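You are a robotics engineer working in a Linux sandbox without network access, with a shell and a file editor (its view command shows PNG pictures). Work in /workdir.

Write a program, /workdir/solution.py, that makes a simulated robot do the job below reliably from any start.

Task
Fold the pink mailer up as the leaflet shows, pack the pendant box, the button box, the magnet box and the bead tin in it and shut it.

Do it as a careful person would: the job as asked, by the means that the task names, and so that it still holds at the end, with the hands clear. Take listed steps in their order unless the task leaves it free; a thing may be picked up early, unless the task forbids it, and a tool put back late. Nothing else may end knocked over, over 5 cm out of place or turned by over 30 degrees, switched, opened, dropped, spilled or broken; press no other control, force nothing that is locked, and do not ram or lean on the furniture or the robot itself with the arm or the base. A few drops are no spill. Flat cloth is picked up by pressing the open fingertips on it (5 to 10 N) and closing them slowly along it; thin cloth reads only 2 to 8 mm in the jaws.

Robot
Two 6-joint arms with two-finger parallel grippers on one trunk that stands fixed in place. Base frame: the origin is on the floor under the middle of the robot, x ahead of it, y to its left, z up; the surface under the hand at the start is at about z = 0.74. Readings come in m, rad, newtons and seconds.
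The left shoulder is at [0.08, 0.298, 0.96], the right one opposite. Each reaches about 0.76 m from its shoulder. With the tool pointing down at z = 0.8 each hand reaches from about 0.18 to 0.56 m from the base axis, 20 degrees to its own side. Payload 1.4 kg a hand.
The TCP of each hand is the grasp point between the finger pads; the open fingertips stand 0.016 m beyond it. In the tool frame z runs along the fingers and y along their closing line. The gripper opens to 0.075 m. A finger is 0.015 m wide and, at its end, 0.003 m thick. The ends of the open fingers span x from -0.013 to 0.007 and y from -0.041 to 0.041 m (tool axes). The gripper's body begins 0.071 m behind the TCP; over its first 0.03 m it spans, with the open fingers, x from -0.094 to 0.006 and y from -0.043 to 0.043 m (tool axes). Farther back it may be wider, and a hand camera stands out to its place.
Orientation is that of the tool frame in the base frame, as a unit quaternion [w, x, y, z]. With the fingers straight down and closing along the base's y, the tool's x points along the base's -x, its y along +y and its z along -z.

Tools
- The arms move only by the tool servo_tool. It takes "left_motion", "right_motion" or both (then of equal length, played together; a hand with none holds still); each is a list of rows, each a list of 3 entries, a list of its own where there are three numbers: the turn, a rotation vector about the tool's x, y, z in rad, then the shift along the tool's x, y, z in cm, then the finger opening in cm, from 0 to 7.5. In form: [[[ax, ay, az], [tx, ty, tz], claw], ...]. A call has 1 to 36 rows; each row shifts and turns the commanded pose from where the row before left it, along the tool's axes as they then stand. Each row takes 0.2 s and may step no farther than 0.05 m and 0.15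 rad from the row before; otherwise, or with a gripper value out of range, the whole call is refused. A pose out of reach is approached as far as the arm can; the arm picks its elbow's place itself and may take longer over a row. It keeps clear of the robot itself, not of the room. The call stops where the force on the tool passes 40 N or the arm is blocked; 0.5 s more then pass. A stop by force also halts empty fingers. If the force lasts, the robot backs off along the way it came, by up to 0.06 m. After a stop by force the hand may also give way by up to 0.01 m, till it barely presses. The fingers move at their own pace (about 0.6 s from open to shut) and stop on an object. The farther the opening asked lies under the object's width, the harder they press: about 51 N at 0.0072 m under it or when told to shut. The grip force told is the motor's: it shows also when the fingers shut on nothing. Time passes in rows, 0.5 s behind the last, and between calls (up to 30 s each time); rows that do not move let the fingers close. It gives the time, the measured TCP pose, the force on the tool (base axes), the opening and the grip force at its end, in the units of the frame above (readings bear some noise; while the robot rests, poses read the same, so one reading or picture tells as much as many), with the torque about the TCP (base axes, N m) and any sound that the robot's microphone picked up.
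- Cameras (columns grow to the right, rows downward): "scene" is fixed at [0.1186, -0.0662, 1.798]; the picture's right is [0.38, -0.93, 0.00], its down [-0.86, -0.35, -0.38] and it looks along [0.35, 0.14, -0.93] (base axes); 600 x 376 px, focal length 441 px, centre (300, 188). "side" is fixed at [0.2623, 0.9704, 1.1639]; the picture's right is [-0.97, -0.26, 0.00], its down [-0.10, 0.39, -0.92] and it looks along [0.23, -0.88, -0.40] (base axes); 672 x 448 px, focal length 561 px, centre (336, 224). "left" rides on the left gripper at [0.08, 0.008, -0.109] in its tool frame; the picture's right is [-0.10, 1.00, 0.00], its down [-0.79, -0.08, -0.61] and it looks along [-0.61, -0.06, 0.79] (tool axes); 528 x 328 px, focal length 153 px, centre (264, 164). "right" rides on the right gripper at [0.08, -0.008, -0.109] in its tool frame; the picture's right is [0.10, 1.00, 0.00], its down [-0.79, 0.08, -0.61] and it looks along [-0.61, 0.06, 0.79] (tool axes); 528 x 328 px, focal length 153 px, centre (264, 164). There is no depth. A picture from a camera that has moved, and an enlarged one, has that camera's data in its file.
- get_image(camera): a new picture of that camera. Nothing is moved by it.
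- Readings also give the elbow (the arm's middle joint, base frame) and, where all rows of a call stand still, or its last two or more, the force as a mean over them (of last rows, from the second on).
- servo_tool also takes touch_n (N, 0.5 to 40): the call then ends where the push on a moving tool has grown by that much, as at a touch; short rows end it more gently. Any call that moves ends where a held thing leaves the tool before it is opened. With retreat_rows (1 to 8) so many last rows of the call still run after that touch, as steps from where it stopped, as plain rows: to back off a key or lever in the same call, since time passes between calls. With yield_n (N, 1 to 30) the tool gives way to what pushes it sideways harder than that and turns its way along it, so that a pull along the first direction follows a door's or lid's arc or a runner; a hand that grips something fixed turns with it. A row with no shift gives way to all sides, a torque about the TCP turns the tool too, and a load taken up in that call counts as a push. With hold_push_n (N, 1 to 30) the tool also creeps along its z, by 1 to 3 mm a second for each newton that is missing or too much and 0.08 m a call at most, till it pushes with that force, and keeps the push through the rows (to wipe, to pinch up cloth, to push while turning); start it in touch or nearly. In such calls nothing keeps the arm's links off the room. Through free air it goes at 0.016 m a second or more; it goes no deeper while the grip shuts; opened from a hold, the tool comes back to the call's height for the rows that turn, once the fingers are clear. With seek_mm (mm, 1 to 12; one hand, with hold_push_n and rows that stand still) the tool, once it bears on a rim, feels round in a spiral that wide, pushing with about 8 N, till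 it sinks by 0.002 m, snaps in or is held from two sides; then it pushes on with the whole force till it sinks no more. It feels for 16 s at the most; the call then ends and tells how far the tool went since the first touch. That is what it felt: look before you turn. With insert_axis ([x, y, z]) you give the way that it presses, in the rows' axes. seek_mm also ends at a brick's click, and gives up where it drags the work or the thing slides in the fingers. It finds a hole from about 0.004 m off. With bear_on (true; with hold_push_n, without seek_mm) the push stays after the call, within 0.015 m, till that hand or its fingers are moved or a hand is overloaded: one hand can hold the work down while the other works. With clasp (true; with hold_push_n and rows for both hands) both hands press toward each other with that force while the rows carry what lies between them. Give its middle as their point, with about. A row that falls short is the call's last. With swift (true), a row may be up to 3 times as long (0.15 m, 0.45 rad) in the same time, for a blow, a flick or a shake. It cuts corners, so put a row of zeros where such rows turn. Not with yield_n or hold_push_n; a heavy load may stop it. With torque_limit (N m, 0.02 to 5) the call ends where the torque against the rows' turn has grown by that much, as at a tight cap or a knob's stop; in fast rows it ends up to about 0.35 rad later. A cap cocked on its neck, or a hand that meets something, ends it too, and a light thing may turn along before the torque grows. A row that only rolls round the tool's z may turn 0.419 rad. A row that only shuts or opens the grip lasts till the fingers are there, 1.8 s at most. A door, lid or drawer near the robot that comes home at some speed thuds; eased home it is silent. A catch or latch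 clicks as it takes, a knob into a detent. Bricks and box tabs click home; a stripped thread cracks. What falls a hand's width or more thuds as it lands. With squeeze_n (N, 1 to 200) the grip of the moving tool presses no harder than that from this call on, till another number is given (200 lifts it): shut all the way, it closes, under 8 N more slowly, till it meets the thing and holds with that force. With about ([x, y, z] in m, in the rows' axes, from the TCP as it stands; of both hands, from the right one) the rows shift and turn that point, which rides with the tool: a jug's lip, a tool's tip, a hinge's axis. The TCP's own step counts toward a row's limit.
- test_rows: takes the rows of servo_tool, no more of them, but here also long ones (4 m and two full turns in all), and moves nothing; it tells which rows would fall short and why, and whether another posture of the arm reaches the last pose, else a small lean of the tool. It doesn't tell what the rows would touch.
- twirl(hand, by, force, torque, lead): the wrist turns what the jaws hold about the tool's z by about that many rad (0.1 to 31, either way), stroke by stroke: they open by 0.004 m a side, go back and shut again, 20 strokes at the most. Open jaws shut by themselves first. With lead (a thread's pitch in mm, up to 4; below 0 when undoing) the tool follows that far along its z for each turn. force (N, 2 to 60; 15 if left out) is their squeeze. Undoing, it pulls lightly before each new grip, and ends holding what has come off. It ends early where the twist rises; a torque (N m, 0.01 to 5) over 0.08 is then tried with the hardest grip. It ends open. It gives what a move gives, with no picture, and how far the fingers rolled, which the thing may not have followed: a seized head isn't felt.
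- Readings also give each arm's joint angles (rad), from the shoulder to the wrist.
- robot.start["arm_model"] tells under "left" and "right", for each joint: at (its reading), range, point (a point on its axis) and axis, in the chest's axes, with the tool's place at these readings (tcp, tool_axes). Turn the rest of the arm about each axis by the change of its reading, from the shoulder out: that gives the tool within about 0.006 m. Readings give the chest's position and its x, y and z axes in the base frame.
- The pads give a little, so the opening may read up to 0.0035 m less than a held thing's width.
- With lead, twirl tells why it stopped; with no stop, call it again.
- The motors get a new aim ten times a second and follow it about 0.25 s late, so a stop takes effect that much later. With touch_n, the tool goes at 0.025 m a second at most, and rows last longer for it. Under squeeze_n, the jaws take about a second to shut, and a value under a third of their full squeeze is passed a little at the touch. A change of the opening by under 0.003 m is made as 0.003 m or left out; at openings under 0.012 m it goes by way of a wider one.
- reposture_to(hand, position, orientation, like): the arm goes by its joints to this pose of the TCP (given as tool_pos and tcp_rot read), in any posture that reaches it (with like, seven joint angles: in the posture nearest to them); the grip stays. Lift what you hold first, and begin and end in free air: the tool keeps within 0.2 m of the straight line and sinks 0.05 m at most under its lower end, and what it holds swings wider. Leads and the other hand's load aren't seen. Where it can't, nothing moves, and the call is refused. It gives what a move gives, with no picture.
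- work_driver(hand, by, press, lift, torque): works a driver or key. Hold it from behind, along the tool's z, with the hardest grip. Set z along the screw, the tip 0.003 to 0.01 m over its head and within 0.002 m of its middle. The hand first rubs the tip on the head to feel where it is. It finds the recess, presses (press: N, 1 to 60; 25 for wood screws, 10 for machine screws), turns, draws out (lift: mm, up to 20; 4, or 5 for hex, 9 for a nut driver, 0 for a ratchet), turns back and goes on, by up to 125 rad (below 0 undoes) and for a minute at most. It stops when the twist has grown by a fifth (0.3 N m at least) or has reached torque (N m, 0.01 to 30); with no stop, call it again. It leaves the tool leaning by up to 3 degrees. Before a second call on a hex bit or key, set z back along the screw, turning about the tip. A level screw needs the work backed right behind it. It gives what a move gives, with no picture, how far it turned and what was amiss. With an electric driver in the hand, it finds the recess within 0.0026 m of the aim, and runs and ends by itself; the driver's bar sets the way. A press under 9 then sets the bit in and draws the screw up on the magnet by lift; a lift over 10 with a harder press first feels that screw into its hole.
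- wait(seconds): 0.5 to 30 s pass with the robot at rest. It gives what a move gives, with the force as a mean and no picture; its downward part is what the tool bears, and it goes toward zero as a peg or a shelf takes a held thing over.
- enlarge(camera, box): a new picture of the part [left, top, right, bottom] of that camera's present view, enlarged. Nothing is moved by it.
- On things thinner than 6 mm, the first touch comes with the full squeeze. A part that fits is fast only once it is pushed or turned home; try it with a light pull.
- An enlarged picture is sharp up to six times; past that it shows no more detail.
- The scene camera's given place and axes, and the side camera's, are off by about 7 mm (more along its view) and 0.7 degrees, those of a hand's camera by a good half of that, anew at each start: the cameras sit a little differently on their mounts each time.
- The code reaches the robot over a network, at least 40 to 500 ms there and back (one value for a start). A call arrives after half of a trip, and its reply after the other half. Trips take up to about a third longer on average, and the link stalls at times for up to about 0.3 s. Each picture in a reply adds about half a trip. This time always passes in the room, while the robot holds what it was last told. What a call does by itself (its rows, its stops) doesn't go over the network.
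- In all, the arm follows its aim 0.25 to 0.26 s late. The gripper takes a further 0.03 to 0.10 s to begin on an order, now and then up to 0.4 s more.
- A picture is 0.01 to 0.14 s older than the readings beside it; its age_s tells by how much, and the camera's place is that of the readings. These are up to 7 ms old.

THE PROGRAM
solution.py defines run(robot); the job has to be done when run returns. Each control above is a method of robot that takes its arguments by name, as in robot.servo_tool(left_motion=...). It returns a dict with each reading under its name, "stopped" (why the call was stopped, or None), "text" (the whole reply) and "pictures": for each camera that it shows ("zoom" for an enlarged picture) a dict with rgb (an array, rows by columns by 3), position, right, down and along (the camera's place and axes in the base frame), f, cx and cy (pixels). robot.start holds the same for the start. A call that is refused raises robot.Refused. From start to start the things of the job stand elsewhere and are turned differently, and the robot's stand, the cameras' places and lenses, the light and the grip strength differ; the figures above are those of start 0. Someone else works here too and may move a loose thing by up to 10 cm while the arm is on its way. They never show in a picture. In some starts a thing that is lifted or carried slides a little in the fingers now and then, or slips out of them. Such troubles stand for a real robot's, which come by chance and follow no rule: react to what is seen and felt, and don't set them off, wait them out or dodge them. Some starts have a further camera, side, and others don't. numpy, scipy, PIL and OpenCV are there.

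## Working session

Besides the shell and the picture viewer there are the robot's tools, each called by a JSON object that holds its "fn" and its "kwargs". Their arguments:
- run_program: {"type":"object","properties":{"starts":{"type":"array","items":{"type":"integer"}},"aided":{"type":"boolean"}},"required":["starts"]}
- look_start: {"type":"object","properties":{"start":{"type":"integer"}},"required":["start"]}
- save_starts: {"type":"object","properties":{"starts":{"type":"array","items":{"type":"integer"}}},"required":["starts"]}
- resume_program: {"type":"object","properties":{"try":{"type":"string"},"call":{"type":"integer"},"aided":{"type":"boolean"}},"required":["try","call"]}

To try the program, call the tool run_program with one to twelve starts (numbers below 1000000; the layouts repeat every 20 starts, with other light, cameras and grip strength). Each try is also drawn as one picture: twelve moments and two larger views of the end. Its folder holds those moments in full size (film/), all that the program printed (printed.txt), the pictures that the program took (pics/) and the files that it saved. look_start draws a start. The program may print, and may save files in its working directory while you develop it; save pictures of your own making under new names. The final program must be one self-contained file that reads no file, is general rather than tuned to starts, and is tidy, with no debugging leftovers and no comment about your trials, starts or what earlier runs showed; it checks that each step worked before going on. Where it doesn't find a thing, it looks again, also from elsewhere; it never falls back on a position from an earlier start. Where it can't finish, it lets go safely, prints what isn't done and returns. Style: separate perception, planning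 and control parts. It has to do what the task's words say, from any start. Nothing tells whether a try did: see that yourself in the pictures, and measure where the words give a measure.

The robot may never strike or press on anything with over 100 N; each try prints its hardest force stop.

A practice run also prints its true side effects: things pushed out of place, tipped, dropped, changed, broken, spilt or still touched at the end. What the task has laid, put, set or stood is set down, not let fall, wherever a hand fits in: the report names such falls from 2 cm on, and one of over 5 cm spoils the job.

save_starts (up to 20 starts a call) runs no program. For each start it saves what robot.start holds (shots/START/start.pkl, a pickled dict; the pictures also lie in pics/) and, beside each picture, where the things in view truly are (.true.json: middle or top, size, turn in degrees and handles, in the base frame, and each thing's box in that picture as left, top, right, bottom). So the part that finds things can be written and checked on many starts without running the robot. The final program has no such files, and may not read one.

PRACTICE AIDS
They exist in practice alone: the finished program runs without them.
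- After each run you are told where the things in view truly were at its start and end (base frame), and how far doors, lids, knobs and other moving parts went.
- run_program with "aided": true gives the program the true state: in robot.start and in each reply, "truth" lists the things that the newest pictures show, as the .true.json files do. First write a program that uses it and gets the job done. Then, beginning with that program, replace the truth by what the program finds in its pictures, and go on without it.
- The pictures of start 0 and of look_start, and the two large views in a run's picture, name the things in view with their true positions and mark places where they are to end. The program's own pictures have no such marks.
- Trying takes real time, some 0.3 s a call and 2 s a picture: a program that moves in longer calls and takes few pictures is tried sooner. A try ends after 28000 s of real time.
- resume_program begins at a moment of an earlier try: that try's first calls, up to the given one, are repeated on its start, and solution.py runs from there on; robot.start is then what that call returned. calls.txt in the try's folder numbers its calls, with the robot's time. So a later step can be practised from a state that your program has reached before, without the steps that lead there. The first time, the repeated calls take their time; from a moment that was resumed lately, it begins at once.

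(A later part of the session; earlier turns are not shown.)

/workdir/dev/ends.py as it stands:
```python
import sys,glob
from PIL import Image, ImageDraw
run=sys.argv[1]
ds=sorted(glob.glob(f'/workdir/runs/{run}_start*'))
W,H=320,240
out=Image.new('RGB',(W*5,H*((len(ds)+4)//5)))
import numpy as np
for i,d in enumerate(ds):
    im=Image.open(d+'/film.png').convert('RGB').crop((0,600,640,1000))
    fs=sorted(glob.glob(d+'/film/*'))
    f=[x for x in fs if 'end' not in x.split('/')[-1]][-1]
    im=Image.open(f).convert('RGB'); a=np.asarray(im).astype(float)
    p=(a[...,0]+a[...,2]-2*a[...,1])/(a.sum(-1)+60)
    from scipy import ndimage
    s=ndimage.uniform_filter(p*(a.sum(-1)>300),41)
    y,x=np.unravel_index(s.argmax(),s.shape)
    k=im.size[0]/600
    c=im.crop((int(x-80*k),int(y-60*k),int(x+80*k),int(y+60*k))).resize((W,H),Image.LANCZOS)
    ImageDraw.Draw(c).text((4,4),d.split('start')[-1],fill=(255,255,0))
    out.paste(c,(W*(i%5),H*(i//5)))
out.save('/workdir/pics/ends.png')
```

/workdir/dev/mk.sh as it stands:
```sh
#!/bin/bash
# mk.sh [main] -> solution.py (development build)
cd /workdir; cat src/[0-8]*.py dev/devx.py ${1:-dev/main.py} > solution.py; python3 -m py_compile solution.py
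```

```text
truly, at the end (base frame, m): pink mailer middle [0.422, 0.001, 0.741], turned -92.0 degrees; pendant box middle [0.417, 0.002, 0.751], turned 179.0 degrees; pink mailer inside top [0.426, 0.001, 0.743], turned -92.0 degrees; button box middle [0.418, 0.001, 0.766], turned -1.0 degrees; magnet box middle [0.419, -0.004, 0.782], turned -91.0 degrees; bead tin middle [0.419, -0.004, 0.797], turned -12.0 degrees; pink mailer left wall top middle [0.425, 0.081, 0.819], turned to 90.3 degrees (shut 90.0, open 0.0); pink mailer right wall top middle [0.419, -0.079, 0.819], turned to 88.0 degrees (shut 90.0, open 0.0); pink mailer left front ear middle [0.396, 0.082, 0.779], turned to 89.5 degrees (shut 90.0, open 0.0); pink mailer left outer wall middle [0.425, 0.084, 0.78], turned to 89.7 degrees (shut 90.0, open 0.0); pink mailer left inner wall middle [0.425, 0.077, 0.781], turned to 89.2 degrees (shut 90.0, open 0.0); pink mailer left lid wing middle [0.427, 0.07, 0.788], turned to 94.5 degrees (shut 90.0, open 0.0); pink mailer right front ear middle [0.39, -0.078, 0.779], turned to 89.5 degrees (shut 90.0, open 0.0); pink mailer right outer wall middle [0.419, -0.083, 0.78], turned to 89.7 degrees (shut 90.0, open 0.0); pink mailer left back ear middle [0.453, 0.08, 0.778], turned to 89.5 degrees (shut 90.0, open 0.0); pink mailer right inner wall middle [0.419, -0.076, 0.781], turned to 91.4 degrees (shut 90.0, open 0.0)
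truly, parts that move: pink mailer left wall top turns from 90 (shut) to 0 (open) degrees: 0 at the start, -1.2 to 94.5 on the way, 90.3 at the end; pink mailer left outer wall turns from 90 (shut) to 0 (open) degrees: -0 at the start, -0.1 to 90.3 on the way, 89.7 at the end; pink mailer left inner wall turns from 90 (shut) to 0 (open) degrees: 0 at the start, 0 to 136.6 on the way, 89.2 at the end; pink mailer left back ear turns from 90 (shut) to 0 (open) degrees: 0 at the start, -57.7 to 156.7 on the way, 89.5 at the end; pink mailer left front ear turns from 90 (shut) to 0 (open) degrees: -0 at the start, -35.4 to 155.1 on the way, 89.5 at the end; pink mailer left lid wing turns from 90 (shut) to 0 (open) degrees: 0 at the start, -0.1 to 163.7 on the way, 94.5 at the end; pink mailer back wall turns from 90 (shut) to 0 (open) degrees: -0 at the start, -0.5 to 156.4 on the way, 89.4 at the end; pink mailer front wall turns from 90 (shut) to 0 (open) degrees: -0 at the start, -0.1 to 150.5 on the way, 89.3 at the end
The mailer is folded, packed and shut.

start 116: the program ran to its end; ended at 971 s after 582 calls; force stops 0; side effects: none; picture: runs/092_start116/film.png
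truly, at the start (base frame, m): pink mailer middle [0.384, 0.004, 0.741], turned -94.0 degrees; pendant box middle [0.564, 0.199, 0.748], turned 64.0 degrees; pink mailer inside top [0.388, 0.003, 0.743], turned -94.0 degrees; button box middle [0.535, 0.317, 0.748], turned 130.0 degrees; magnet box middle [0.49, -0.245, 0.748], turned 169.0 degrees; bead tin middle [0.35, -0.351, 0.748], turned 58.0 degrees; pink mailer left front ear middle [0.302, 0.112, 0.741], turned to -0.0 degrees (shut 90.0, open 0.0); pink mailer right wall top middle [0.374, -0.16, 0.741], turned to 0.0 degrees (shut 90.0, open 0.0); pink mailer right inner wall middle [0.371, -0.201, 0.741], turned to 0.0 degrees (shut 90.0, open 0.0); pink mailer right outer wall middle [0.376, -0.118, 0.741], turned to -0.0 degrees (shut 90.0, open 0.0); pink mailer left outer wall middle [0.391, 0.125, 0.741], turned to -0.0 degrees (shut 90.0, open 0.0); pink mailer front wall middle [0.294, 0.009, 0.741], turned to -0.0 degrees (shut 90.0, open 0.0); pink mailer left wall top middle [0.394, 0.167, 0.741], turned to 0.0 degrees (shut 90.0, open 0.0); pink mailer right front ear middle [0.289, -0.094, 0.741], turned to -0.0 degrees (shut 90.0, open 0.0); pink mailer left inner wall middle [0.396, 0.208, 0.741], turned to 0.0 degrees (shut 90.0, open 0.0); pink mailer right back ear middle [0.466, -0.104, 0.741], turned to 0.0 degrees (shut 90.0, open 0.0)
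truly, at the end (base frame, m): pink mailer middle [0.424, 0.008, 0.741], turned -93.0 degrees; pendant box middle [0.421, 0.01, 0.751], turned 86.0 degrees; pink mailer inside top [0.428, 0.007, 0.743], turned -93.0 degrees; button box middle [0.42, 0.012, 0.766], turned 176.0 degrees; magnet box middle [0.417, 0.007, 0.782], turned 177.0 degrees; bead tin middle [0.416, 0.008, 0.797], turned 66.0 degrees; pink mailer left wall top middle [0.428, 0.088, 0.818], turned to 91.3 degrees (shut 90.0, open 0.0); pink mailer right wall top middle [0.419, -0.072, 0.818], turned to 93.0 degrees (shut 90.0, open 0.0); pink mailer left front ear middle [0.399, 0.089, 0.779], turned to 89.5 degrees (shut 90.0, open 0.0); pink mailer left outer wall middle [0.429, 0.091, 0.78], turned to 89.7 degrees (shut 90.0, open 0.0); pink mailer right outer wall middle [0.419, -0.076, 0.78], turned to 89.7 degrees (shut 90.0, open 0.0); pink mailer right front ear middle [0.39, -0.071, 0.779], turned to 89.5 degrees (shut 90.0, open 0.0); pink mailer left inner wall middle [0.428, 0.084, 0.781], turned to 88.1 degrees (shut 90.0, open 0.0); pink mailer right inner wall middle [0.419, -0.069, 0.781], turned to 86.4 degrees (shut 90.0, open 0.0); pink mailer left lid wing middle [0.431, 0.077, 0.788], turned to 93.8 degrees (shut 90.0, open 0.0); pink mailer right lid wing middle [0.422, -0.063, 0.788], turned to 93.0 degrees (shut 90.0, open 0.0)
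truly, parts that move: pink mailer left front ear turns from 90 (shut) to 0 (open) degrees: -0 at the start, -47.2 to 154.1 on the way, 89.5 at the end; pink mailer right wall top turns from 90 (shut) to 0 (open) degrees: 0 at the start, -0.1 to 94.9 on the way, 93 at the end; pink mailer right inner wall turns from 90 (shut) to 0 (open) degrees: 0 at the start, 0 to 137.3 on the way, 86.4 at the end; pink mailer right outer wall turns from 90 (shut) to 0 (open) degrees: -0 at the start, -0.7 to 90.4 on the way, 89.7 at the end; pink mailer left outer wall turns from 90 (shut) to 0 (open) degrees: -0 at the start, -0.1 to 90.3 on the way, 89.7 at the end; pink mailer front wall turns from 90 (shut) to 0 (open) degrees: -0 at the start, -0 to 153.5 on the way, 89.3 at the end; pink mailer left wall top turns from 90 (shut) to 0 (open) degrees: 0 at the start, 0 to 94.3 on the way, 91.3 at the end; pink mailer right front ear turns from 90 (shut) to 0 (open) degrees: -0 at the start, -47.2 to 157.4 on the way, 89.5 at the end
The mailer is folded, packed and shut.

start 117: the program ran to its end; ended at 961 s after 559 calls; force stops 0; side effects: none; picture: runs/092_start117/film.png
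truly, at the start (base frame, m): pink mailer middle [0.389, -0.004, 0.741], turned -101.0 degrees; pendant box middle [0.34, 0.407, 0.748], turned 157.0 degrees; pink mailer inside top [0.393, -0.004, 0.743], turned -101.0 degrees; button box middle [0.312, 0.204, 0.748], turned -66.0 degrees; magnet box middle [0.411, -0.385, 0.748], turned -68.0 degrees; bead tin middle [0.518, -0.25, 0.748], turned 23.0 degrees; pink mailer right wall top middle [0.359, -0.165, 0.741], turned to 0.0 degrees (shut 90.0, open 0.0); pink mailer right outer wall middle [0.367, -0.124, 0.741], turned to -0.0 degrees (shut 90.0, open 0.0); pink mailer right inner wall middle [0.351, -0.205, 0.741], turned to 0.0 degrees (shut 90.0, open 0.0); pink mailer left front ear middle [0.322, 0.114, 0.741], turned to -0.0 degrees (shut 90.0, open 0.0); pink mailer left wall top middle [0.42, 0.157, 0.741], turned to 0.0 degrees (shut 90.0, open 0.0); pink mailer left outer wall middle [0.412, 0.116, 0.741], turned to -0.0 degrees (shut 90.0, open 0.0); pink mailer left inner wall middle [0.428, 0.197, 0.741], turned to 0.0 degrees (shut 90.0, open 0.0); pink mailer right front ear middle [0.283, -0.088, 0.741], turned to -0.0 degrees (shut 90.0, open 0.0); pink mailer right back ear middle [0.457, -0.121, 0.741], turned to 0.0 degrees (shut 90.0, open 0.0); pink mailer front wall middle [0.301, 0.013, 0.741], turned to -0.0 degrees (shut 90.0, open 0.0)
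truly, at the end (base frame, m): pink mailer middle [0.411, 0.017, 0.741], turned -93.0 degrees; pendant box middle [0.411, 0.021, 0.751], turned 177.0 degrees; pink mailer inside top [0.415, 0.017, 0.743], turned -93.0 degrees; button box middle [0.41, 0.019, 0.766], turned -4.0 degrees; magnet box middle [0.406, 0.017, 0.782], turned -93.0 degrees; bead tin middle [0.404, 0.015, 0.797], turned 15.0 degrees; pink mailer left wall top middle [0.415, 0.097, 0.818], turned to 90.5 degrees (shut 90.0, open 0.0); pink mailer right wall top middle [0.407, -0.063, 0.818], turned to 92.9 degrees (shut 90.0, open 0.0); pink mailer left front ear middle [0.386, 0.098, 0.779], turned to 89.5 degrees (shut 90.0, open 0.0); pink mailer left outer wall middle [0.415, 0.1, 0.78], turned to 89.7 degrees (shut 90.0, open 0.0); pink mailer left inner wall middle [0.415, 0.093, 0.781], turned to 89.0 degrees (shut 90.0, open 0.0); pink mailer right outer wall middle [0.407, -0.067, 0.78], turned to 89.7 degrees (shut 90.0, open 0.0); pink mailer right front ear middle [0.378, -0.062, 0.779], turned to 89.5 degrees (shut 90.0, open 0.0); pink mailer left lid wing middle [0.417, 0.086, 0.788], turned to 94.8 degrees (shut 90.0, open 0.0); pink mailer right inner wall middle [0.408, -0.06, 0.781], turned to 86.6 degrees (shut 90.0, open 0.0); pink mailer left back ear middle [0.443, 0.096, 0.778], turned to 89.5 degrees (shut 90.0, open 0.0)
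truly, parts that move: pink mailer right wall top turns from 90 (shut) to 0 (open) degrees: 0 at the start, -0.3 to 94.9 on the way, 92.9 at the end; pink mailer right outer wall turns from 90 (shut) to 0 (open) degrees: -0 at the start, -0.7 to 90.4 on the way, 89.7 at the end; pink mailer right inner wall turns from 90 (shut) to 0 (open) degrees: 0 at the start, -0.1 to 137.7 on the way, 86.6 at the end; pink mailer left front ear turns from 90 (shut) to 0 (open) degrees: -0 at the start, -40.1 to 153.2 on the way, 89.5 at the end; pink mailer left wall top turns from 90 (shut) to 0 (open) degrees: 0 at the start, -0.5 to 94.4 on the way, 90.5 at the end; pink mailer left outer wall turns from 90 (shut) to 0 (open) degrees: -0 at the start, -0.1 to 90.4 on the way, 89.7 at the end; pink mailer left inner wall turns from 90 (shut) to 0 (open) degrees: 0 at the start, 0 to 138.2 on the way, 89 at the end; pink mailer right front ear turns from 90 (shut) to 0 (open) degrees: -0 at the start, -40.1 to 162.4 on the way, 89.5 at the end
The mailer is folded, packed and shut.

start 118: the program ran to its end; ended at 1237 s after 647 calls; force stops 4, the hardest at 40 N; side effects: none; picture: runs/092_start118/film.png
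truly, at the start (base frame, m): pink mailer middle [0.432, 0.127, 0.741], turned -76.0 degrees; pendant box middle [0.351, 0.499, 0.748], turned 153.0 degrees; pink mailer inside top [0.435, 0.128, 0.743], turned -76.0 degrees; button box middle [0.63, 0.367, 0.748], turned 38.0 degrees; magnet box middle [0.322, -0.225, 0.748], turned 149.0 degrees; bead tin middle [0.361, -0.076, 0.748], turned 33.0 degrees; pink mailer left front ear middle [0.32, 0.205, 0.741], turned to -0.0 degrees (shut 90.0, open 0.0); pink mailer left wall top middle [0.391, 0.286, 0.741], turned to 0.0 degrees (shut 90.0, open 0.0); pink mailer left outer wall middle [0.402, 0.246, 0.741], turned to -0.0 degrees (shut 90.0, open 0.0); pink mailer right front ear middle [0.371, 0.006, 0.741], turned to -0.0 degrees (shut 90.0, open 0.0); pink mailer left inner wall middle [0.381, 0.326, 0.741], turned to 0.0 degrees (shut 90.0, open 0.0); pink mailer front wall middle [0.345, 0.105, 0.741], turned to -0.0 degrees (shut 90.0, open 0.0); pink mailer left back ear middle [0.492, 0.249, 0.741], turned to 0.0 degrees (shut 90.0, open 0.0); pink mailer right outer wall middle [0.462, 0.009, 0.741], turned to -0.0 degrees (shut 90.0, open 0.0); pink mailer right wall top middle [0.472, -0.031, 0.741], turned to 0.0 degrees (shut 90.0, open 0.0); pink mailer right inner wall middle [0.482, -0.071, 0.741], turned to 0.0 degrees (shut 90.0, open 0.0)
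truly, at the end (base frame, m): pink mailer middle [0.426, 0.0, 0.741], turned -92.0 degrees; pendant box middle [0.423, 0.003, 0.751], turned 177.0 degrees; pink mailer inside top [0.43, 0.0, 0.743], turned -92.0 degrees; button box middle [0.422, 0.005, 0.766], turned -3.0 degrees; magnet box middle [0.423, -0.001, 0.782], turned 177.0 degrees; bead tin middle [0.419, -0.001, 0.797], turned -7.0 degrees; pink mailer left wall top middle [0.43, 0.081, 0.818], turned to 91.5 degrees (shut 90.0, open 0.0); pink mailer right wall top middle [0.423, -0.08, 0.818], turned to 93.4 degrees (shut 90.0, open 0.0); pink mailer left front ear middle [0.401, 0.082, 0.779], turned to 89.5 degrees (shut 90.0, open 0.0); pink mailer right front ear middle [0.394, -0.078, 0.779], turned to 89.5 degrees (shut 90.0, open 0.0); pink mailer left outer wall middle [0.43, 0.084, 0.78], turned to 89.7 degrees (shut 90.0, open 0.0); pink mailer right outer wall middle [0.423, -0.083, 0.78], turned to 89.7 degrees (shut 90.0, open 0.0); pink mailer left inner wall middle [0.43, 0.077, 0.781], turned to 88.0 degrees (shut 90.0, open 0.0); pink mailer right inner wall middle [0.423, -0.076, 0.781], turned to 86.0 degrees (shut 90.0, open 0.0); pink mailer left lid wing middle [0.432, 0.071, 0.788], turned to 91.9 degrees (shut 90.0, open 0.0); pink mailer right lid wing middle [0.426, -0.07, 0.788], turned to 93.6 degrees (shut 90.0, open 0.0)
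truly, parts that move: pink mailer left front ear turns from 90 (shut) to 0 (open) degrees: -0 at the start, -56 to 151 on the way, 89.5 at the end; pink mailer left wall top turns from 90 (shut) to 0 (open) degrees: 0 at the start, -0.3 to 94.9 on the way, 91.5 at the end; pink mailer left outer wall turns from 90 (shut) to 0 (open) degrees: -0 at the start, -0.3 to 90.4 on the way, 89.7 at the end; pink mailer right front ear turns from 90 (shut) to 0 (open) degrees: -0 at the start, -56 to 161.7 on the way, 89.5 at the end; pink mailer left inner wall turns from 90 (shut) to 0 (open) degrees: 0 at the start, 0 to 136.1 on the way, 88 at the end; pink mailer front wall turns from 90 (shut) to 0 (open) degrees: -0 at the start, -0 to 156 on the way, 89.3 at the end; pink mailer left back ear turns from 90 (shut) to 0 (open) degrees: 0 at the start, -61.8 to 158.5 on the way, 89.5 at the end; pink mailer right outer wall turns from 90 (shut) to 0 (open) degrees: -0 at the start, -0.6 to 90.4 on the way, 89.7 at the end
Drawing back: a move was stopped: stopped in row 3 (left hand): the force on the tool passed its limit at 40 N (the readings are from after the stop); the commanded pose is now the measured one
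Drawing back: a move was stopped: stopped in row 3 (left hand): the force on the tool passed its limit at 40 N (the readings are from after the stop); the commanded pose is now the measured one
Drawing back: a move was stopped: stopped in row 3 (left hand): the force on the tool passed its limit at 40 N (the readings are from after the stop); the commanded pose is now the measured one
Drawing back: the left inner stays at 15 degrees
Drawing back: a move was stopped: stopped in row 3 (left hand): the force on the tool passed its limit at 40 N (the readings are from after the stop); the commanded pose is now the measured one
The mailer is folded, packed and shut.

start 119: the program ran to its end; ended at 895 s after 620 calls; force stops 0; side effects: none; picture: runs/092_start119/film.png
truly, at the start (base frame, m): pink mailer middle [0.479, 0.053, 0.741], turned 123.0 degrees; pendant box middle [0.289, 0.254, 0.748], turned 78.0 degrees; pink mailer inside top [0.476, 0.051, 0.743], turned 123.0 degrees; button box middle [0.438, 0.367, 0.748], turned 40.0 degrees; magnet box middle [0.379, -0.226, 0.748], turned -54.0 degrees; bead tin middle [0.279, -0.307, 0.748], turned -95.0 degrees; pink mailer right inner wall middle [0.368, 0.225, 0.741], turned to 0.0 degrees (shut 90.0, open 0.0); pink mailer right wall top middle [0.39, 0.19, 0.741], turned to 0.0 degrees (shut 90.0, open 0.0); pink mailer right outer wall middle [0.413, 0.155, 0.741], turned to -0.0 degrees (shut 90.0, open 0.0); pink mailer right back ear middle [0.349, 0.091, 0.741], turned to 0.0 degrees (shut 90.0, open 0.0); pink mailer right front ear middle [0.497, 0.187, 0.741], turned to -0.0 degrees (shut 90.0, open 0.0); pink mailer tuck flap middle [0.258, -0.09, 0.741], turned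 to -0.0 degrees (shut 90.0, open 0.0); pink mailer lid middle [0.329, -0.044, 0.741], turned to -0.0 degrees (shut 90.0, open 0.0); pink mailer right lid wing middle [0.276, 0.041, 0.741], turned to 0.0 degrees (shut 90.0, open 0.0); pink mailer back wall middle [0.403, 0.004, 0.741], turned to -0.0 degrees (shut 90.0, open 0.0); pink mailer left lid wing middle [0.385, -0.128, 0.741], turned to 0.0 degrees (shut 90.0, open 0.0)
truly, at the end (base frame, m): pink mailer middle [0.421, 0.002, 0.741], turned -93.0 degrees; pendant box middle [0.421, 0.005, 0.751], turned 87.0 degrees; pink mailer inside top [0.425, 0.002, 0.743], turned -93.0 degrees; button box middle [0.419, 0.006, 0.766], turned -4.0 degrees; magnet box middle [0.416, 0.002, 0.782], turned -92.0 degrees; bead tin middle [0.415, 0.001, 0.797], turned -96.0 degrees; pink mailer right wall top middle [0.417, -0.078, 0.818], turned to 93.4 degrees (shut 90.0, open 0.0); pink mailer left wall top middle [0.425, 0.083, 0.818], turned to 91.0 degrees (shut 90.0, open 0.0); pink mailer right outer wall middle [0.416, -0.081, 0.78], turned to 89.7 degrees (shut 90.0, open 0.0); pink mailer right front ear middle [0.388, -0.076, 0.779], turned to 89.5 degrees (shut 90.0, open 0.0); pink mailer left front ear middle [0.396, 0.084, 0.779], turned to 89.5 degrees (shut 90.0, open 0.0); pink mailer left outer wall middle [0.426, 0.086, 0.78], turned to 89.7 degrees (shut 90.0, open 0.0); pink mailer right inner wall middle [0.417, -0.074, 0.781], turned to 86.1 degrees (shut 90.0, open 0.0); pink mailer right lid wing middle [0.42, -0.068, 0.788], turned to 94.0 degrees (shut 90.0, open 0.0); pink mailer right back ear middle [0.444, -0.079, 0.778], turned to 89.5 degrees (shut 90.0, open 0.0); pink mailer left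 inner wall middle [0.425, 0.079, 0.781], turned to 88.5 degrees (shut 90.0, open 0.0)
truly, parts that move: pink mailer right inner wall turns from 90 (shut) to 0 (open) degrees: 0 at the start, -0.1 to 137.8 on the way, 86.1 at the end; pink mailer right wall top turns from 90 (shut) to 0 (open) degrees: 0 at the start, -0.1 to 94.9 on the way, 93.4 at the end; pink mailer right outer wall turns from 90 (shut) to 0 (open) degrees: -0 at the start, -0.7 to 90.4 on the way, 89.7 at the end; pink mailer right back ear turns from 90 (shut) to 0 (open) degrees: 0 at the start, -58 to 157.5 on the way, 89.5 at the end; pink mailer right front ear turns from 90 (shut) to 0 (open) degrees: -0 at the start, -29.4 to 161.3 on the way, 89.5 at the end; pink mailer tuck flap turns from 90 (shut) to 0 (open) degrees: -0 at the start, -2.1 to 122.7 on the way, 88.2 at the end; pink mailer lid turns from 90 (shut) to 0 (open) degrees: -0 at the start, -10.4 to 91.5 on the way, 91.5 at the end; pink mailer right lid wing turns from 90 (shut) to 0 (open) degrees: 0 at the start, -1.4 to 162.9 on the way, 94 at the end
The mailer is folded, packed and shut.
```

```bash
cd /workdir; python3 dev/ends.py 092; cat dev/devx.py dev/main.py; ls runs/092_start118/pics | head -5; ls runs/092_start118/pics | wc -l
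```

```text
# ---- development aids
import os, sys, glob, pickle, builtins, time
np.set_printoptions(precision=1,suppress=True,linewidth=220)
def log(*a):
    if os.environ.get('DRY'): builtins.print(*a); return
    with open('log.txt','a') as f: builtins.print(*a,file=f)
def print(*a):
    if not os.environ.get('DRY'): log('PRINT',*a)
    builtins.print(*a)
def startno():
    m=re.search(r'start(\d+)',os.getcwd()); return int(m.group(1)) if m else int(os.environ.get('START',16))
TN={'front wall':'front','back wall':'back','lid':'lid','tuck flap':'tuck'}
for _h in HANDS: TN.update({_h+' front ear':_h+' front ear',_h+' back ear':_h+' back ear',_h+' lid wing':_h+' wing',_h+' outer wall':_h+' outer',_h+' wall top':_h+' top',_h+' inner wall':_h+' inner'})
def short(n): return {'base':'BASE','front':'FW','back':'BW','lid':'LID','tuck':'TK'}.get(n) or ''.join(w[0] for w in n.split()).upper()
class Spy:
    """wraps the robot: keeps truth, counts calls, records"""
    def __init__(s,robot):
        s.r=robot; s.start=robot.start; s.Refused=robot.Refused; s.n=0; s.things={}; s.fresh={}; s.rec=[]; s.note(robot.start); s.last=robot.start
    def note(s,r):
        if r.get('truth'):
            s.fresh={t['name']:t for t in r['truth']}; s.things.update(s.fresh)
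    def folds(s,fresh=True): return {TN[n[12:]]:t['now'] for n,t in (s.fresh if fresh else s.things).items() if 'now' in t and n[12:] in TN}
    def __getattr__(s,name):
        def f(**k):
            r=getattr(s.r,name)(**k); s.n+=1; s.note(r)
            if 'time' in r: s.last=r
            extra=[l for l in r['text'].split('\n') if l and not re.match(r'(time|left_|right_|chest|left joints|right joints|stops so far|picture|camera)',l) and 'changed by as much' not in l]
            if extra and name not in('get_image','enlarge','test_rows'): log('   [%d]'%s.n,' / '.join(extra)[:260])
            return r
        return f
def truth(s):
    """true base pose in my frame"""
    m=s.fresh.get('pink mailer')
    if not m: return None
    G=s.__dict__.get('gauge',np.eye(4)); return apply(G,np.array(m['centre'])*1000),m['yaw']+np.degrees(np.arctan2(G[1,0],G[0,0])),m['tilt']
def say(job,tag,*hands):
    if os.environ.get('DRY'): return
    s=job.arms.robot; a=job.arms; o='%d t%.0f %s'%(s.n,a.reading['time'],tag); b=job.box; M=b.frame()[:3,:3]
    I=lambda v:','.join('%d'%x for x in np.round(v))
    for h in hands:
        f=0
        if isinstance(h,tuple): h,f=h
        p=a.pose(h); o+=' |%s %s lag %s F %s'%(h[0],I(b.local(fingertip(p,f))),I(a.lag(h)@M),I(a.force(h)@M))+(' w%.0f'%p.w if p.w>2 else '')
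        if h==hands[0] and re.match('rolled|closed$|press|eased',tag):
            att=lambda R:(lambda Q:'%.1f,%.0f,%.0f'%(np.degrees(np.arctan2(SIDE[h]*Q[0,2],-Q[2,2])),np.degrees(np.arctan2(Q[1,2],-Q[2,2])),np.degrees(np.arctan(SIDE[h]*Q[1,1]/Q[0,1]))))(M.T@R)
            o+=' att %s told %s'%(att(p.R).split(',')[0],att(a.aim(h).R))
            Fo=s.folds(False); O,T_,N=[Fo.get(h+' '+n,0) for n in('outer','top','inner')]
            o+=' O%.1f T%.1f tab %.1f,%.1f%s'%(O,T_,83.2+77.1*cos(O)+6.8*cos(O+T_)+77.9*cos(O+T_+N),1.5+77.1*sin(O)+6.8*sin(O+T_)+77.9*sin(O+T_+N),'' if all(h+' '+n in s.folds() for n in('outer','top','inner')) else '?')
    m=truth(s)
    if m:
        d=b.local(m[0]); dy=wrap(m[1]-b.yaw)
        if np.abs(d[:2]).max()>1.5 or abs(dy)>.6 or m[2]: o+=' |box %s %+.0f t%s'%(I(d),dy,m[2])
    seen=s.__dict__.setdefault('said',{}); ch={n:v for n,v in s.folds().items() if abs(v-seen.get(n,0))>1.5}; seen.update(ch)
    log(o,'|',' '.join('%s=%.0f'%(short(n),v) for n,v in ch.items()))
def seen(eyes,fit,guess=None,doubtful=(),fixed=()):
    s=eyes.arms.robot; m=s.fresh.get('pink mailer'); b=fit.box; o='   see %d (%.0f,%.0f,%.1f) sc %.2f'%(s.n,*b.origin[:2],b.yaw,fit.score())
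    if m and 'scene' in [n[0] for n in fit.names]:
        s.gauge=b.frame()@np.linalg.inv(Mailer((m['centre'][0]*1000,m['centre'][1]*1000,TABLE),m['yaw']).frame())
    elif m: t=truth(s); o+=' miss %s %.1f'%(b.local(t[0])[:2],wrap(t[1]-b.yaw))
    T=s.folds(False)
    o+=' '+' '.join('%s=%.0f/%.0f'%(short(n),v,T.get(n,0)) for n,v in b.folds.items() if n in doubtful or abs(v-T.get(n,0))>4)
    log(o)
    s.looks=s.__dict__.get('looks',0)+1
    pickle.dump(dict(views=[dict(rgb=v.rgb.astype(np.uint8),f=v.f,centre=v.centre,given=v.given,name=v.name,pose=v.pose and tuple(v.pose),hidden=np.packbits(v.hidden)) for v in fit.views],errors=fit.known,
        doubtful=doubtful,fixed=fixed,start=((guess or fit.start).origin,(guess or fit.start).yaw,(guess or fit.start).folds),truth=truth(s),folds=T,things=s.things,gauge=s.__dict__.get('gauge')),open('see_%03d.pkl'%s.n,'wb'))
def seen_item(eyes,view,fits):
    s=eyes.arms.robot; b=max(fits,key=lambda i:i.score); t=s.fresh.get(b.name) or s.things.get(b.name); o='   item %d %s %s (%.0f,%.0f,%.0f) '%(s.n,view.name,b.name[:3],*b.xy,b.yaw)+' '.join('%.2f'%f.score for f in fits)
    if t:
        G=s.__dict__.get('gauge',np.eye(4)); c=apply(G,np.array(t['centre'])*1000); o+=' miss %s'%(c[:2]-b.xy)
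        if b.name!='bead tin': o+=' %.0f'%wrap(t['yaw']+np.degrees(np.arctan2(G[1,0],G[0,0]))-b.yaw,90)
    log(o); v=view
    pickle.dump(dict(views=[dict(rgb=v.rgb.astype(np.uint8),f=v.f,centre=v.centre,given=v.given,name=v.name,pose=v.pose and tuple(v.pose),hidden=np.packbits(v.hidden))],errors=eyes.errors,start=((0,0,0),0),fits=[tuple(f) for f in fits],things=s.things,gauge=s.__dict__.get('gauge')),open('item_%03d.pkl'%s.n,'wb'))
def tipped(job,a): job.tipped=a
def moving(job,*names): job.moving=names
def snap(job,X=(0,0,50),size=450,cam='side'):
    s=job.arms.robot
    if os.environ.get('DRY'): return s.snap(job)
    if 'cams' not in s.__dict__: s.cams=dict(s.start['pictures'])
    if cam not in s.cams or cam in HANDS: 
        try: s.cams[cam]=s.get_image(camera=cam)['pictures'][cam]
        except s.Refused: return snap(job,X,size,'scene')
        if cam in HANDS: return
    p=s.cams[cam]; d=job.box.world(X)/1000-p['position']; z=d@p['along']; H,W=p['rgb'].shape[:2]
    u=np.array([p['cx']+p['f']*(d@p['right'])/z,p['cy']+p['f']*(d@p['down'])/z]); hh=min(H/2,size/2000*p['f']/z); hw=hh*W/H
    u=np.clip(u,[hw,hh],[W-hw,H-hh]); s.enlarge(camera=cam,box=[int(u[0]-hw),int(u[1]-hh),int(u[0]+hw),int(u[1]+hh)])
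def checkpoint(job,tag):
    s=job.arms.robot
    if os.environ.get('DRY'): log('== ',tag); return
    st=dict(tag=tag,n=s.n,time=s.last['time'],told={h:tuple(v) for h,v in job.arms.told.items()},errors=job.arms.errors,doubt=job.eyes.doubt,gauge=s.__dict__.get('gauge'),whole={k:{**v.__dict__,'pose':v.pose and tuple(v.pose),'rgb':0,'pink':0,'colour':0} for k,v in job.eyes.whole.items()},table=job.table and job.table.__dict__,items={k:tuple(v) for k,v in job.items.items()},box=job.box and (job.box.origin,job.box.yaw,job.box.folds),things=s.things,said=s.__dict__.get('said',{}),
            cams={k:v for k,v in s.__dict__.get('cams',s.start['pictures']).items() if k in('side','scene')},extra={k:v for k,v in job.__dict__.items() if k in('clear','held_at','doubts','locked','busy','holder','packed')},held=tuple(job.__dict__.get('held') or ()))
    pickle.dump(st,open('ck_%03d_%s_t%.2f.pkl'%(s.n,tag,st['time']),'wb')); log('== checkpoint',tag,'call',s.n,'t%.0f'%st['time'])
def revive(c,d):
    o=c.__new__(c); o.__dict__.update(d); return o
def begin(robot):
    s=Spy(robot); t=robot.start['time']
    if t<1: return Job(s),None
    run=open('/workdir/dev/from').read().split()[0]
    f=min(sorted(glob.glob('/workdir/runs/%s_start%d/ck_*.pkl'%(run,startno()))),key=lambda f:abs(float(f.rsplit('_t',1)[1][:-4])-t))
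    st=pickle.load(open(f,'rb')); assert abs(st['time']-t)<8,(st['time'],t)
    if 'left_tool_pos' not in s.start: s.start={**s.start,**robot.wait(seconds=.5)}; st['n']+=1
    job=Job.__new__(Job); a=job.arms=Arms(s); a.errors=st['errors']; a.told={h:Pose(*v) for h,v in st['told'].items()}
    e=job.eyes=Eyes.__new__(Eyes); e.arms=a; e.errors=a.errors; e.doubt=st['doubt']; e.whole={k:revive(View,{**v,'pose':v['pose'] and Pose(*v['pose'])}) for k,v in st['whole'].items()}; job.table=st['table'] and revive(TableMap,st['table']); job.items={k:Item(*v) for k,v in st['items'].items()}
    job.box=Mailer(*st['box']); s.things={**st['things'],**s.things}; s.said=st['said']; s.cams=st['cams']; s.n=st['n']; s.gauge=st['gauge']; job.packed=0; job.__dict__.update(st['extra']); job.held=st.get('held') and Pose(*st['held'])
    log('resumed at',st['tag'],st['n']); return job,st['tag']
def stages(job,at,steps):
    att=job.attempt
    def attempt(step,*a):
        if step is not f: checkpoint(job,'%s-%s%d'%(job.stage,step.__name__.replace('_',''),job.arms.robot.n))
        return att(step,*a)
    job.attempt=attempt; at=at and at.split('-')[0]
    names=[n for n,f in steps]; stop=open('/workdir/dev/stop').read().strip() if not os.environ.get('DRY') else ''
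    for n,f in steps[names.index(at) if at else 0:]:
        try:
            job.stage=n; checkpoint(job,n)
            if n==stop or f is None: return
            job.carry_out(f)
        except Exception as e:
            import traceback; log('FAILURE',repr(e),[(x.name,x.lineno) for x in traceback.extract_tb(e.__traceback__)[-4:]]); return
    checkpoint(job,'end')
def loadsee(f):
    d=pickle.load(open(f,'rb')); V=[]
    for x in d['views']:
        v=View(dict(rgb=x['rgb'],f=x['f'],cx=x['centre'][0],cy=x['centre'][1],right=x['given'][:3,0],down=x['given'][:3,1],along=x['given'][:3,2],position=x['given'][:3,3]/1000),x['name'],x['pose'] and Pose(*x['pose']))
        v.hidden=np.unpackbits(x['hidden'])[:v.hidden.size].reshape(v.hidden.shape); v.camera=v.placed(d['errors']); V.append(v)
    d['views']=V; d['start']=Mailer(*d['start']); return d
def overlay(view,box,scale=1):
    img=np.ascontiguousarray(np.clip(view.rgb,0,255).astype(np.uint8)[...,::-1]); img[view.hidden>0]=img[view.hidden>0]*.6+np.array([60,0,0])
    img=cv2.resize(img,None,fx=scale,fy=scale,interpolation=cv2.INTER_CUBIC)
    i,px,n,d=pink_borders(view,box)
    if len(i):
        o,w=find_steps(view,px,n,np.clip(2.5*d,2.5,80))
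        for p,oo,ww,dd in zip(px,o,w,d): cv2.circle(img,tuple(((p*scale-.5)*16).astype(int)),20,(0,255,0) if ww>.4 and abs(oo)<1.8*np.hypot(.5,.8*dd) else (255,0,0),-1,cv2.LINE_AA,4)
    return img
def loadpic(f):
    import json; from PIL import Image
    d=json.load(open(f[:-4]+'.json')); d['rgb']=np.array(Image.open(f).convert('RGB')); return d
def sheet(ims,cols,out='/workdir/pics/m.png'):
    H=max(i.shape[0] for i in ims); W=max(i.shape[1] for i in ims); ims=[np.pad(i,((0,H-i.shape[0]),(0,W-i.shape[1]),(0,0))) for i in ims]; ims+=[ims[0]*0]*(-len(ims)%cols)
    cv2.imwrite(out,np.vstack([np.hstack(ims[i:i+cols]) for i in range(0,len(ims),cols)]))
def run(robot):
    job,at=begin(robot)
    tags=['cal','clear','place','walls','lears','lside','rears','rside','ready','pack','flaps','shut']
    stages(job,at,[(t,f) for t,(n,f) in zip(tags,job.steps())]+[('end',None)])
    snap(job,(0,0,60),250)
000_left.json
000_left.png
000_right.json
000_right.png
000_scene.json
328
```

View /workdir/pics/ends.png

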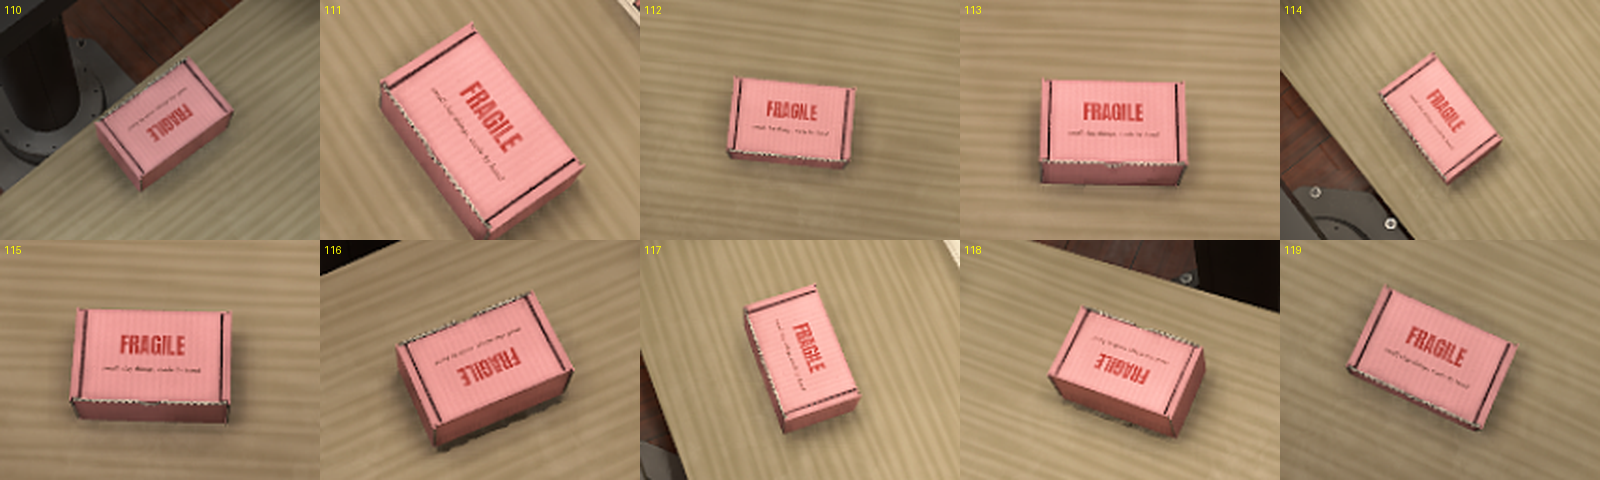

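```bash
cd /workdir; echo lears > dev/stop; dev/mk.sh; grep -n "def turn_edge" -A26 src/60_fold.py; cat dev/seg.sh
```

```text
51:    def turn_edge(self, hand):
52-        """Pinches the inner wall and turns it up. The push along it keeps the next fold from bending instead."""
53-        arms, box, s = self.arms, self.box, SIDE[hand]
54-        outer, top, inner = (box.folds[name] for name in side_panels(hand)[:3])
55-        ready = on_edge(box, hand, max(top + inner, 30 - outer), 44, outer)
56-        aside = offset(box, ready, (s * 45, 0, 0))
57-        arms.go(hand, shifted(aside, 70 * UP), aside)
58-        arms.settle(hand, aside)
59-        arms.shift(hand, ready.p - aside.p, speed=60)
60-        say(self, "astride", (hand, -s))
61-        self.busy.add(hand)
62-        arms.go(hand, ready._replace(w=0.0), squeeze_n=FULL_SQUEEZE)
63-        self.check_grip(hand)
64-        self.pin_base(OTHER[hand])
65-        arms.go(hand, *[self.exerting(hand, on_edge(box, hand, a), -12 * vec(s * cos(a), 0, sin(a))) for a in (32, 45, 60, 73)], speed=70)
66-        arms.wait(2)
67-        say(self, "turned", hand, OTHER[hand])
68-        arms.go(hand, on_edge(box, hand, 60), on_edge(box, hand, 45), speed=100)
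69-        self.let_go(hand, depth=35)
70-        self.lift_off(OTHER[hand])
71-        box.folds.update(zip(side_panels(hand), (0, 0, 38)))
72-
73-    def crease_side(self, hand):
74-        inner = hand + " inner"
75-        if self.box.folds[inner] < 30:
76-            self.achieve(inner, 11, 7, self.lift_edge, hand)
77-            self.box.folds[inner] = min(self.box.folds[inner], 25)  # some of what shows may lie in the next folds
#!/bin/bash
# seg.sh run start from to : the log between two call numbers
awk -v a=$3 -v b=$4 '{n=-1; if(match($0,/^[0-9]+ /)) n=$1+0; else if($1=="see"||$1=="item") n=$2+0; else if($2=="checkpoint") n=$5+0; else if(match($1,/^\[[0-9]+\]/)) n=substr($1,2)+0; if(n>=0) c=n; if(c>=a&&c<=b) print}' /workdir/runs/$1_start$2/log.txt | sed 's/== checkpoint [a-z]*-/== /; s/ call [0-9]* t[0-9]*//; s/hand out of reach, approached as far as the arm can/OOR/; s/; the commanded pose is now the measured one//' | cut -c1-${5:-180}
```

{"fn": "run_program", "kwargs": {"starts": [118,108], "aided": true}}

```text
start 118: the program ran to its end; ended at 324 s after 200 calls; force stops 6, the hardest at 40 N; side effects: none; picture: runs/093_start118/film.png
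truly, at the start (base frame, m): pink mailer middle [0.432, 0.127, 0.741], turned -76.0 degrees; pendant box middle [0.351, 0.499, 0.748], turned 153.0 degrees; pink mailer inside top [0.435, 0.128, 0.743], turned -76.0 degrees; button box middle [0.63, 0.367, 0.748], turned 38.0 degrees; magnet box middle [0.322, -0.225, 0.748], turned 149.0 degrees; bead tin middle [0.361, -0.076, 0.748], turned 33.0 degrees; pink mailer left front ear middle [0.32, 0.205, 0.741], turned to -0.0 degrees (shut 90.0, open 0.0); pink mailer left wall top middle [0.391, 0.286, 0.741], turned to 0.0 degrees (shut 90.0, open 0.0); pink mailer left outer wall middle [0.402, 0.246, 0.741], turned to -0.0 degrees (shut 90.0, open 0.0); pink mailer right front ear middle [0.371, 0.006, 0.741], turned to -0.0 degrees (shut 90.0, open 0.0); pink mailer left inner wall middle [0.381, 0.326, 0.741], turned to 0.0 degrees (shut 90.0, open 0.0); pink mailer front wall middle [0.345, 0.105, 0.741], turned to -0.0 degrees (shut 90.0, open 0.0); pink mailer left back ear middle [0.492, 0.249, 0.741], turned to 0.0 degrees (shut 90.0, open 0.0); pink mailer right outer wall middle [0.462, 0.009, 0.741], turned to -0.0 degrees (shut 90.0, open 0.0); pink mailer right wall top middle [0.472, -0.031, 0.741], turned to 0.0 degrees (shut 90.0, open 0.0); pink mailer right inner wall middle [0.482, -0.071, 0.741], turned to 0.0 degrees (shut 90.0, open 0.0)
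truly, at the end (base frame, m): pink mailer middle [0.341, 0.004, 0.741], turned -90.0 degrees; pendant box middle [0.351, 0.499, 0.748], turned 153.0 degrees; pink mailer inside top [0.345, 0.004, 0.743], turned -90.0 degrees; button box middle [0.63, 0.367, 0.748], turned 38.0 degrees; magnet box middle [0.436, -0.383, 0.748], turned 120.0 degrees; bead tin middle [0.332, -0.398, 0.748], turned -25.0 degrees; pink mailer left inner wall middle [0.34, 0.207, 0.753], turned to 17.8 degrees (shut 90.0, open 0.0); pink mailer right inner wall middle [0.342, -0.201, 0.742], turned to -0.1 degrees (shut 90.0, open 0.0); pink mailer left wall top middle [0.34, 0.168, 0.742], turned to 0.1 degrees (shut 90.0, open 0.0); pink mailer right wall top middle [0.342, -0.16, 0.742], turned to 0.5 degrees (shut 90.0, open 0.0); pink mailer left outer wall middle [0.34, 0.126, 0.742], turned to 0.2 degrees (shut 90.0, open 0.0); pink mailer right outer wall middle [0.342, -0.118, 0.742], turned to 0.2 degrees (shut 90.0, open 0.0); pink mailer left front ear middle [0.252, 0.106, 0.742], turned to 0.1 degrees (shut 90.0, open 0.0); pink mailer right front ear middle [0.253, -0.099, 0.742], turned to 0.0 degrees (shut 90.0, open 0.0); pink mailer left back ear middle [0.429, 0.107, 0.742], turned to 0.1 degrees (shut 90.0, open 0.0); pink mailer right back ear middle [0.43, -0.098, 0.742], turned to 0.0 degrees (shut 90.0, open 0.0)
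truly, parts that move: pink mailer left front ear turns from 90 (shut) to 0 (open) degrees: -0 at the start, -0 to 0.1 on the way, 0.1 at the end; pink mailer left wall top turns from 90 (shut) to 0 (open) degrees: 0 at the start, 0 to 13.2 on the way, 0.1 at the end; pink mailer left outer wall turns from 90 (shut) to 0 (open) degrees: -0 at the start, -0.1 to 5.8 on the way, 0.2 at the end; pink mailer right front ear turns from 90 (shut) to 0 (open) degrees: -0 at the start, -0 to -0 on the way, 0 at the end; pink mailer left inner wall turns from 90 (shut) to 0 (open) degrees: 0 at the start, -0.1 to 39.3 on the way, 17.8 at the end; pink mailer front wall turns from 90 (shut) to 0 (open) degrees: -0 at the start, -0 to -0 on the way, 0 at the end; pink mailer left back ear turns from 90 (shut) to 0 (open) degrees: 0 at the start, 0 to 0.1 on the way, 0.1 at the end; pink mailer right outer wall turns from 90 (shut) to 0 (open) degrees: -0 at the start, -0.1 to 0.2 on the way, 0.2 at the end
Drawing back: a move was stopped: stopped in row 3 (left hand): the force on the tool passed its limit at 40 N (the readings are from after the stop); the commanded pose is now the measured one
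Drawing back: a move was stopped: stopped in row 3 (left hand): the force on the tool passed its limit at 40 N (the readings are from after the stop); the commanded pose is now the measured one
Drawing back: a move was stopped: stopped in row 3 (left hand): the force on the tool passed its limit at 40 N (the readings are from after the stop); the commanded pose is now the measured one
Drawing back: the left inner stays at 16 degrees
Drawing back: a move was stopped: stopped in row 3 (left hand): the force on the tool passed its limit at 40 N (the readings are from after the stop); the commanded pose is now the measured one
Drawing back: a move was stopped: stopped in row 4 (left hand): the force on the tool passed its limit at 40 N (the readings are from after the stop); the commanded pose is now the measured one
Drawing back: a move was stopped: stopped in row 4 (left hand): the force on the tool passed its limit at 40 N (the readings are from after the stop); the commanded pose is now the measured one

start 108: the program ran to its end; ended at 373 s after 272 calls; force stops 0; side effects: none; picture: runs/093_start108/film.png
truly, at the start (base frame, m): pink mailer middle [0.408, 0.005, 0.741], turned -100.0 degrees; pendant box middle [0.561, 0.236, 0.748], turned 86.0 degrees; pink mailer inside top [0.412, 0.004, 0.743], turned -100.0 degrees; button box middle [0.403, 0.33, 0.748], turned 65.0 degrees; magnet box middle [0.493, -0.251, 0.748], turned 35.0 degrees; bead tin middle [0.327, -0.318, 0.748], turned 131.0 degrees; pink mailer right front ear middle [0.303, -0.081, 0.741], turned to -0.0 degrees (shut 90.0, open 0.0); pink mailer right wall top middle [0.38, -0.156, 0.741], turned to 0.0 degrees (shut 90.0, open 0.0); pink mailer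 right outer wall middle [0.387, -0.115, 0.741], turned to -0.0 degrees (shut 90.0, open 0.0); pink mailer right inner wall middle [0.373, -0.197, 0.741], turned to 0.0 degrees (shut 90.0, open 0.0); pink mailer front wall middle [0.319, 0.021, 0.741], turned to -0.0 degrees (shut 90.0, open 0.0); pink mailer right back ear middle [0.477, -0.111, 0.741], turned to 0.0 degrees (shut 90.0, open 0.0); pink mailer back wall middle [0.497, -0.01, 0.741], turned to -0.0 degrees (shut 90.0, open 0.0); pink mailer left front ear middle [0.338, 0.122, 0.741], turned to -0.0 degrees (shut 90.0, open 0.0); pink mailer right lid wing middle [0.565, -0.124, 0.741], turned to 0.0 degrees (shut 90.0, open 0.0); pink mailer left outer wall middle [0.429, 0.125, 0.741], turned to -0.0 degrees (shut 90.0, open 0.0)
truly, at the end (base frame, m): pink mailer middle [0.44, 0.011, 0.742], turned -88.0 degrees; pendant box middle [0.474, 0.403, 0.748], turned 107.0 degrees; pink mailer inside top [0.444, 0.011, 0.743], turned -88.0 degrees; button box middle [0.374, 0.385, 0.748], turned 73.0 degrees; magnet box middle [0.434, -0.374, 0.748], turned 18.0 degrees; bead tin middle [0.329, -0.391, 0.748], turned 117.0 degrees; pink mailer left inner wall middle [0.434, 0.207, 0.765], turned to 36.6 degrees (shut 90.0, open 0.0); pink mailer right inner wall middle [0.446, -0.186, 0.765], turned to 36.9 degrees (shut 90.0, open 0.0); pink mailer left wall top middle [0.435, 0.174, 0.742], turned to 1.2 degrees (shut 90.0, open 0.0); pink mailer left lid wing middle [0.505, 0.113, 0.866], turned to 0.9 degrees (shut 90.0, open 0.0); pink mailer right wall top middle [0.445, -0.153, 0.742], turned to 1.1 degrees (shut 90.0, open 0.0); pink mailer left front ear middle [0.379, 0.111, 0.778], turned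 to -15.6 degrees (shut 90.0, open 0.0); pink mailer right front ear middle [0.386, -0.093, 0.778], turned to -11.6 degrees (shut 90.0, open 0.0); pink mailer right lid wing middle [0.512, -0.088, 0.866], turned to -0.9 degrees (shut 90.0, open 0.0); pink mailer left outer wall middle [0.437, 0.133, 0.741], turned to -0.0 degrees (shut 90.0, open 0.0); pink mailer right outer wall middle [0.444, -0.111, 0.742], turned to 0.2 degrees (shut 90.0, open 0.0)
truly, parts that move: pink mailer right front ear turns from 90 (shut) to 0 (open) degrees: -0 at the start, -36.2 to 43 on the way, -11.6 at the end; pink mailer right wall top turns from 90 (shut) to 0 (open) degrees: 0 at the start, 0 to 13.1 on the way, 1.1 at the end; pink mailer right outer wall turns from 90 (shut) to 0 (open) degrees: -0 at the start, -0.6 to 5 on the way, 0.2 at the end; pink mailer right inner wall turns from 90 (shut) to 0 (open) degrees: 0 at the start, 0 to 71.5 on the way, 36.9 at the end; pink mailer front wall turns from 90 (shut) to 0 (open) degrees: -0 at the start, -0 to 150.7 on the way, 88.4 at the end; pink mailer right back ear turns from 90 (shut) to 0 (open) degrees: 0 at the start, -53.1 to 42 on the way, -25.6 at the end; pink mailer back wall turns from 90 (shut) to 0 (open) degrees: -0 at the start, -0.5 to 154.9 on the way, 82 at the end; pink mailer left front ear turns from 90 (shut) to 0 (open) degrees: -0 at the start, -36.1 to 1.4 on the way, -15.6 at the end
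```

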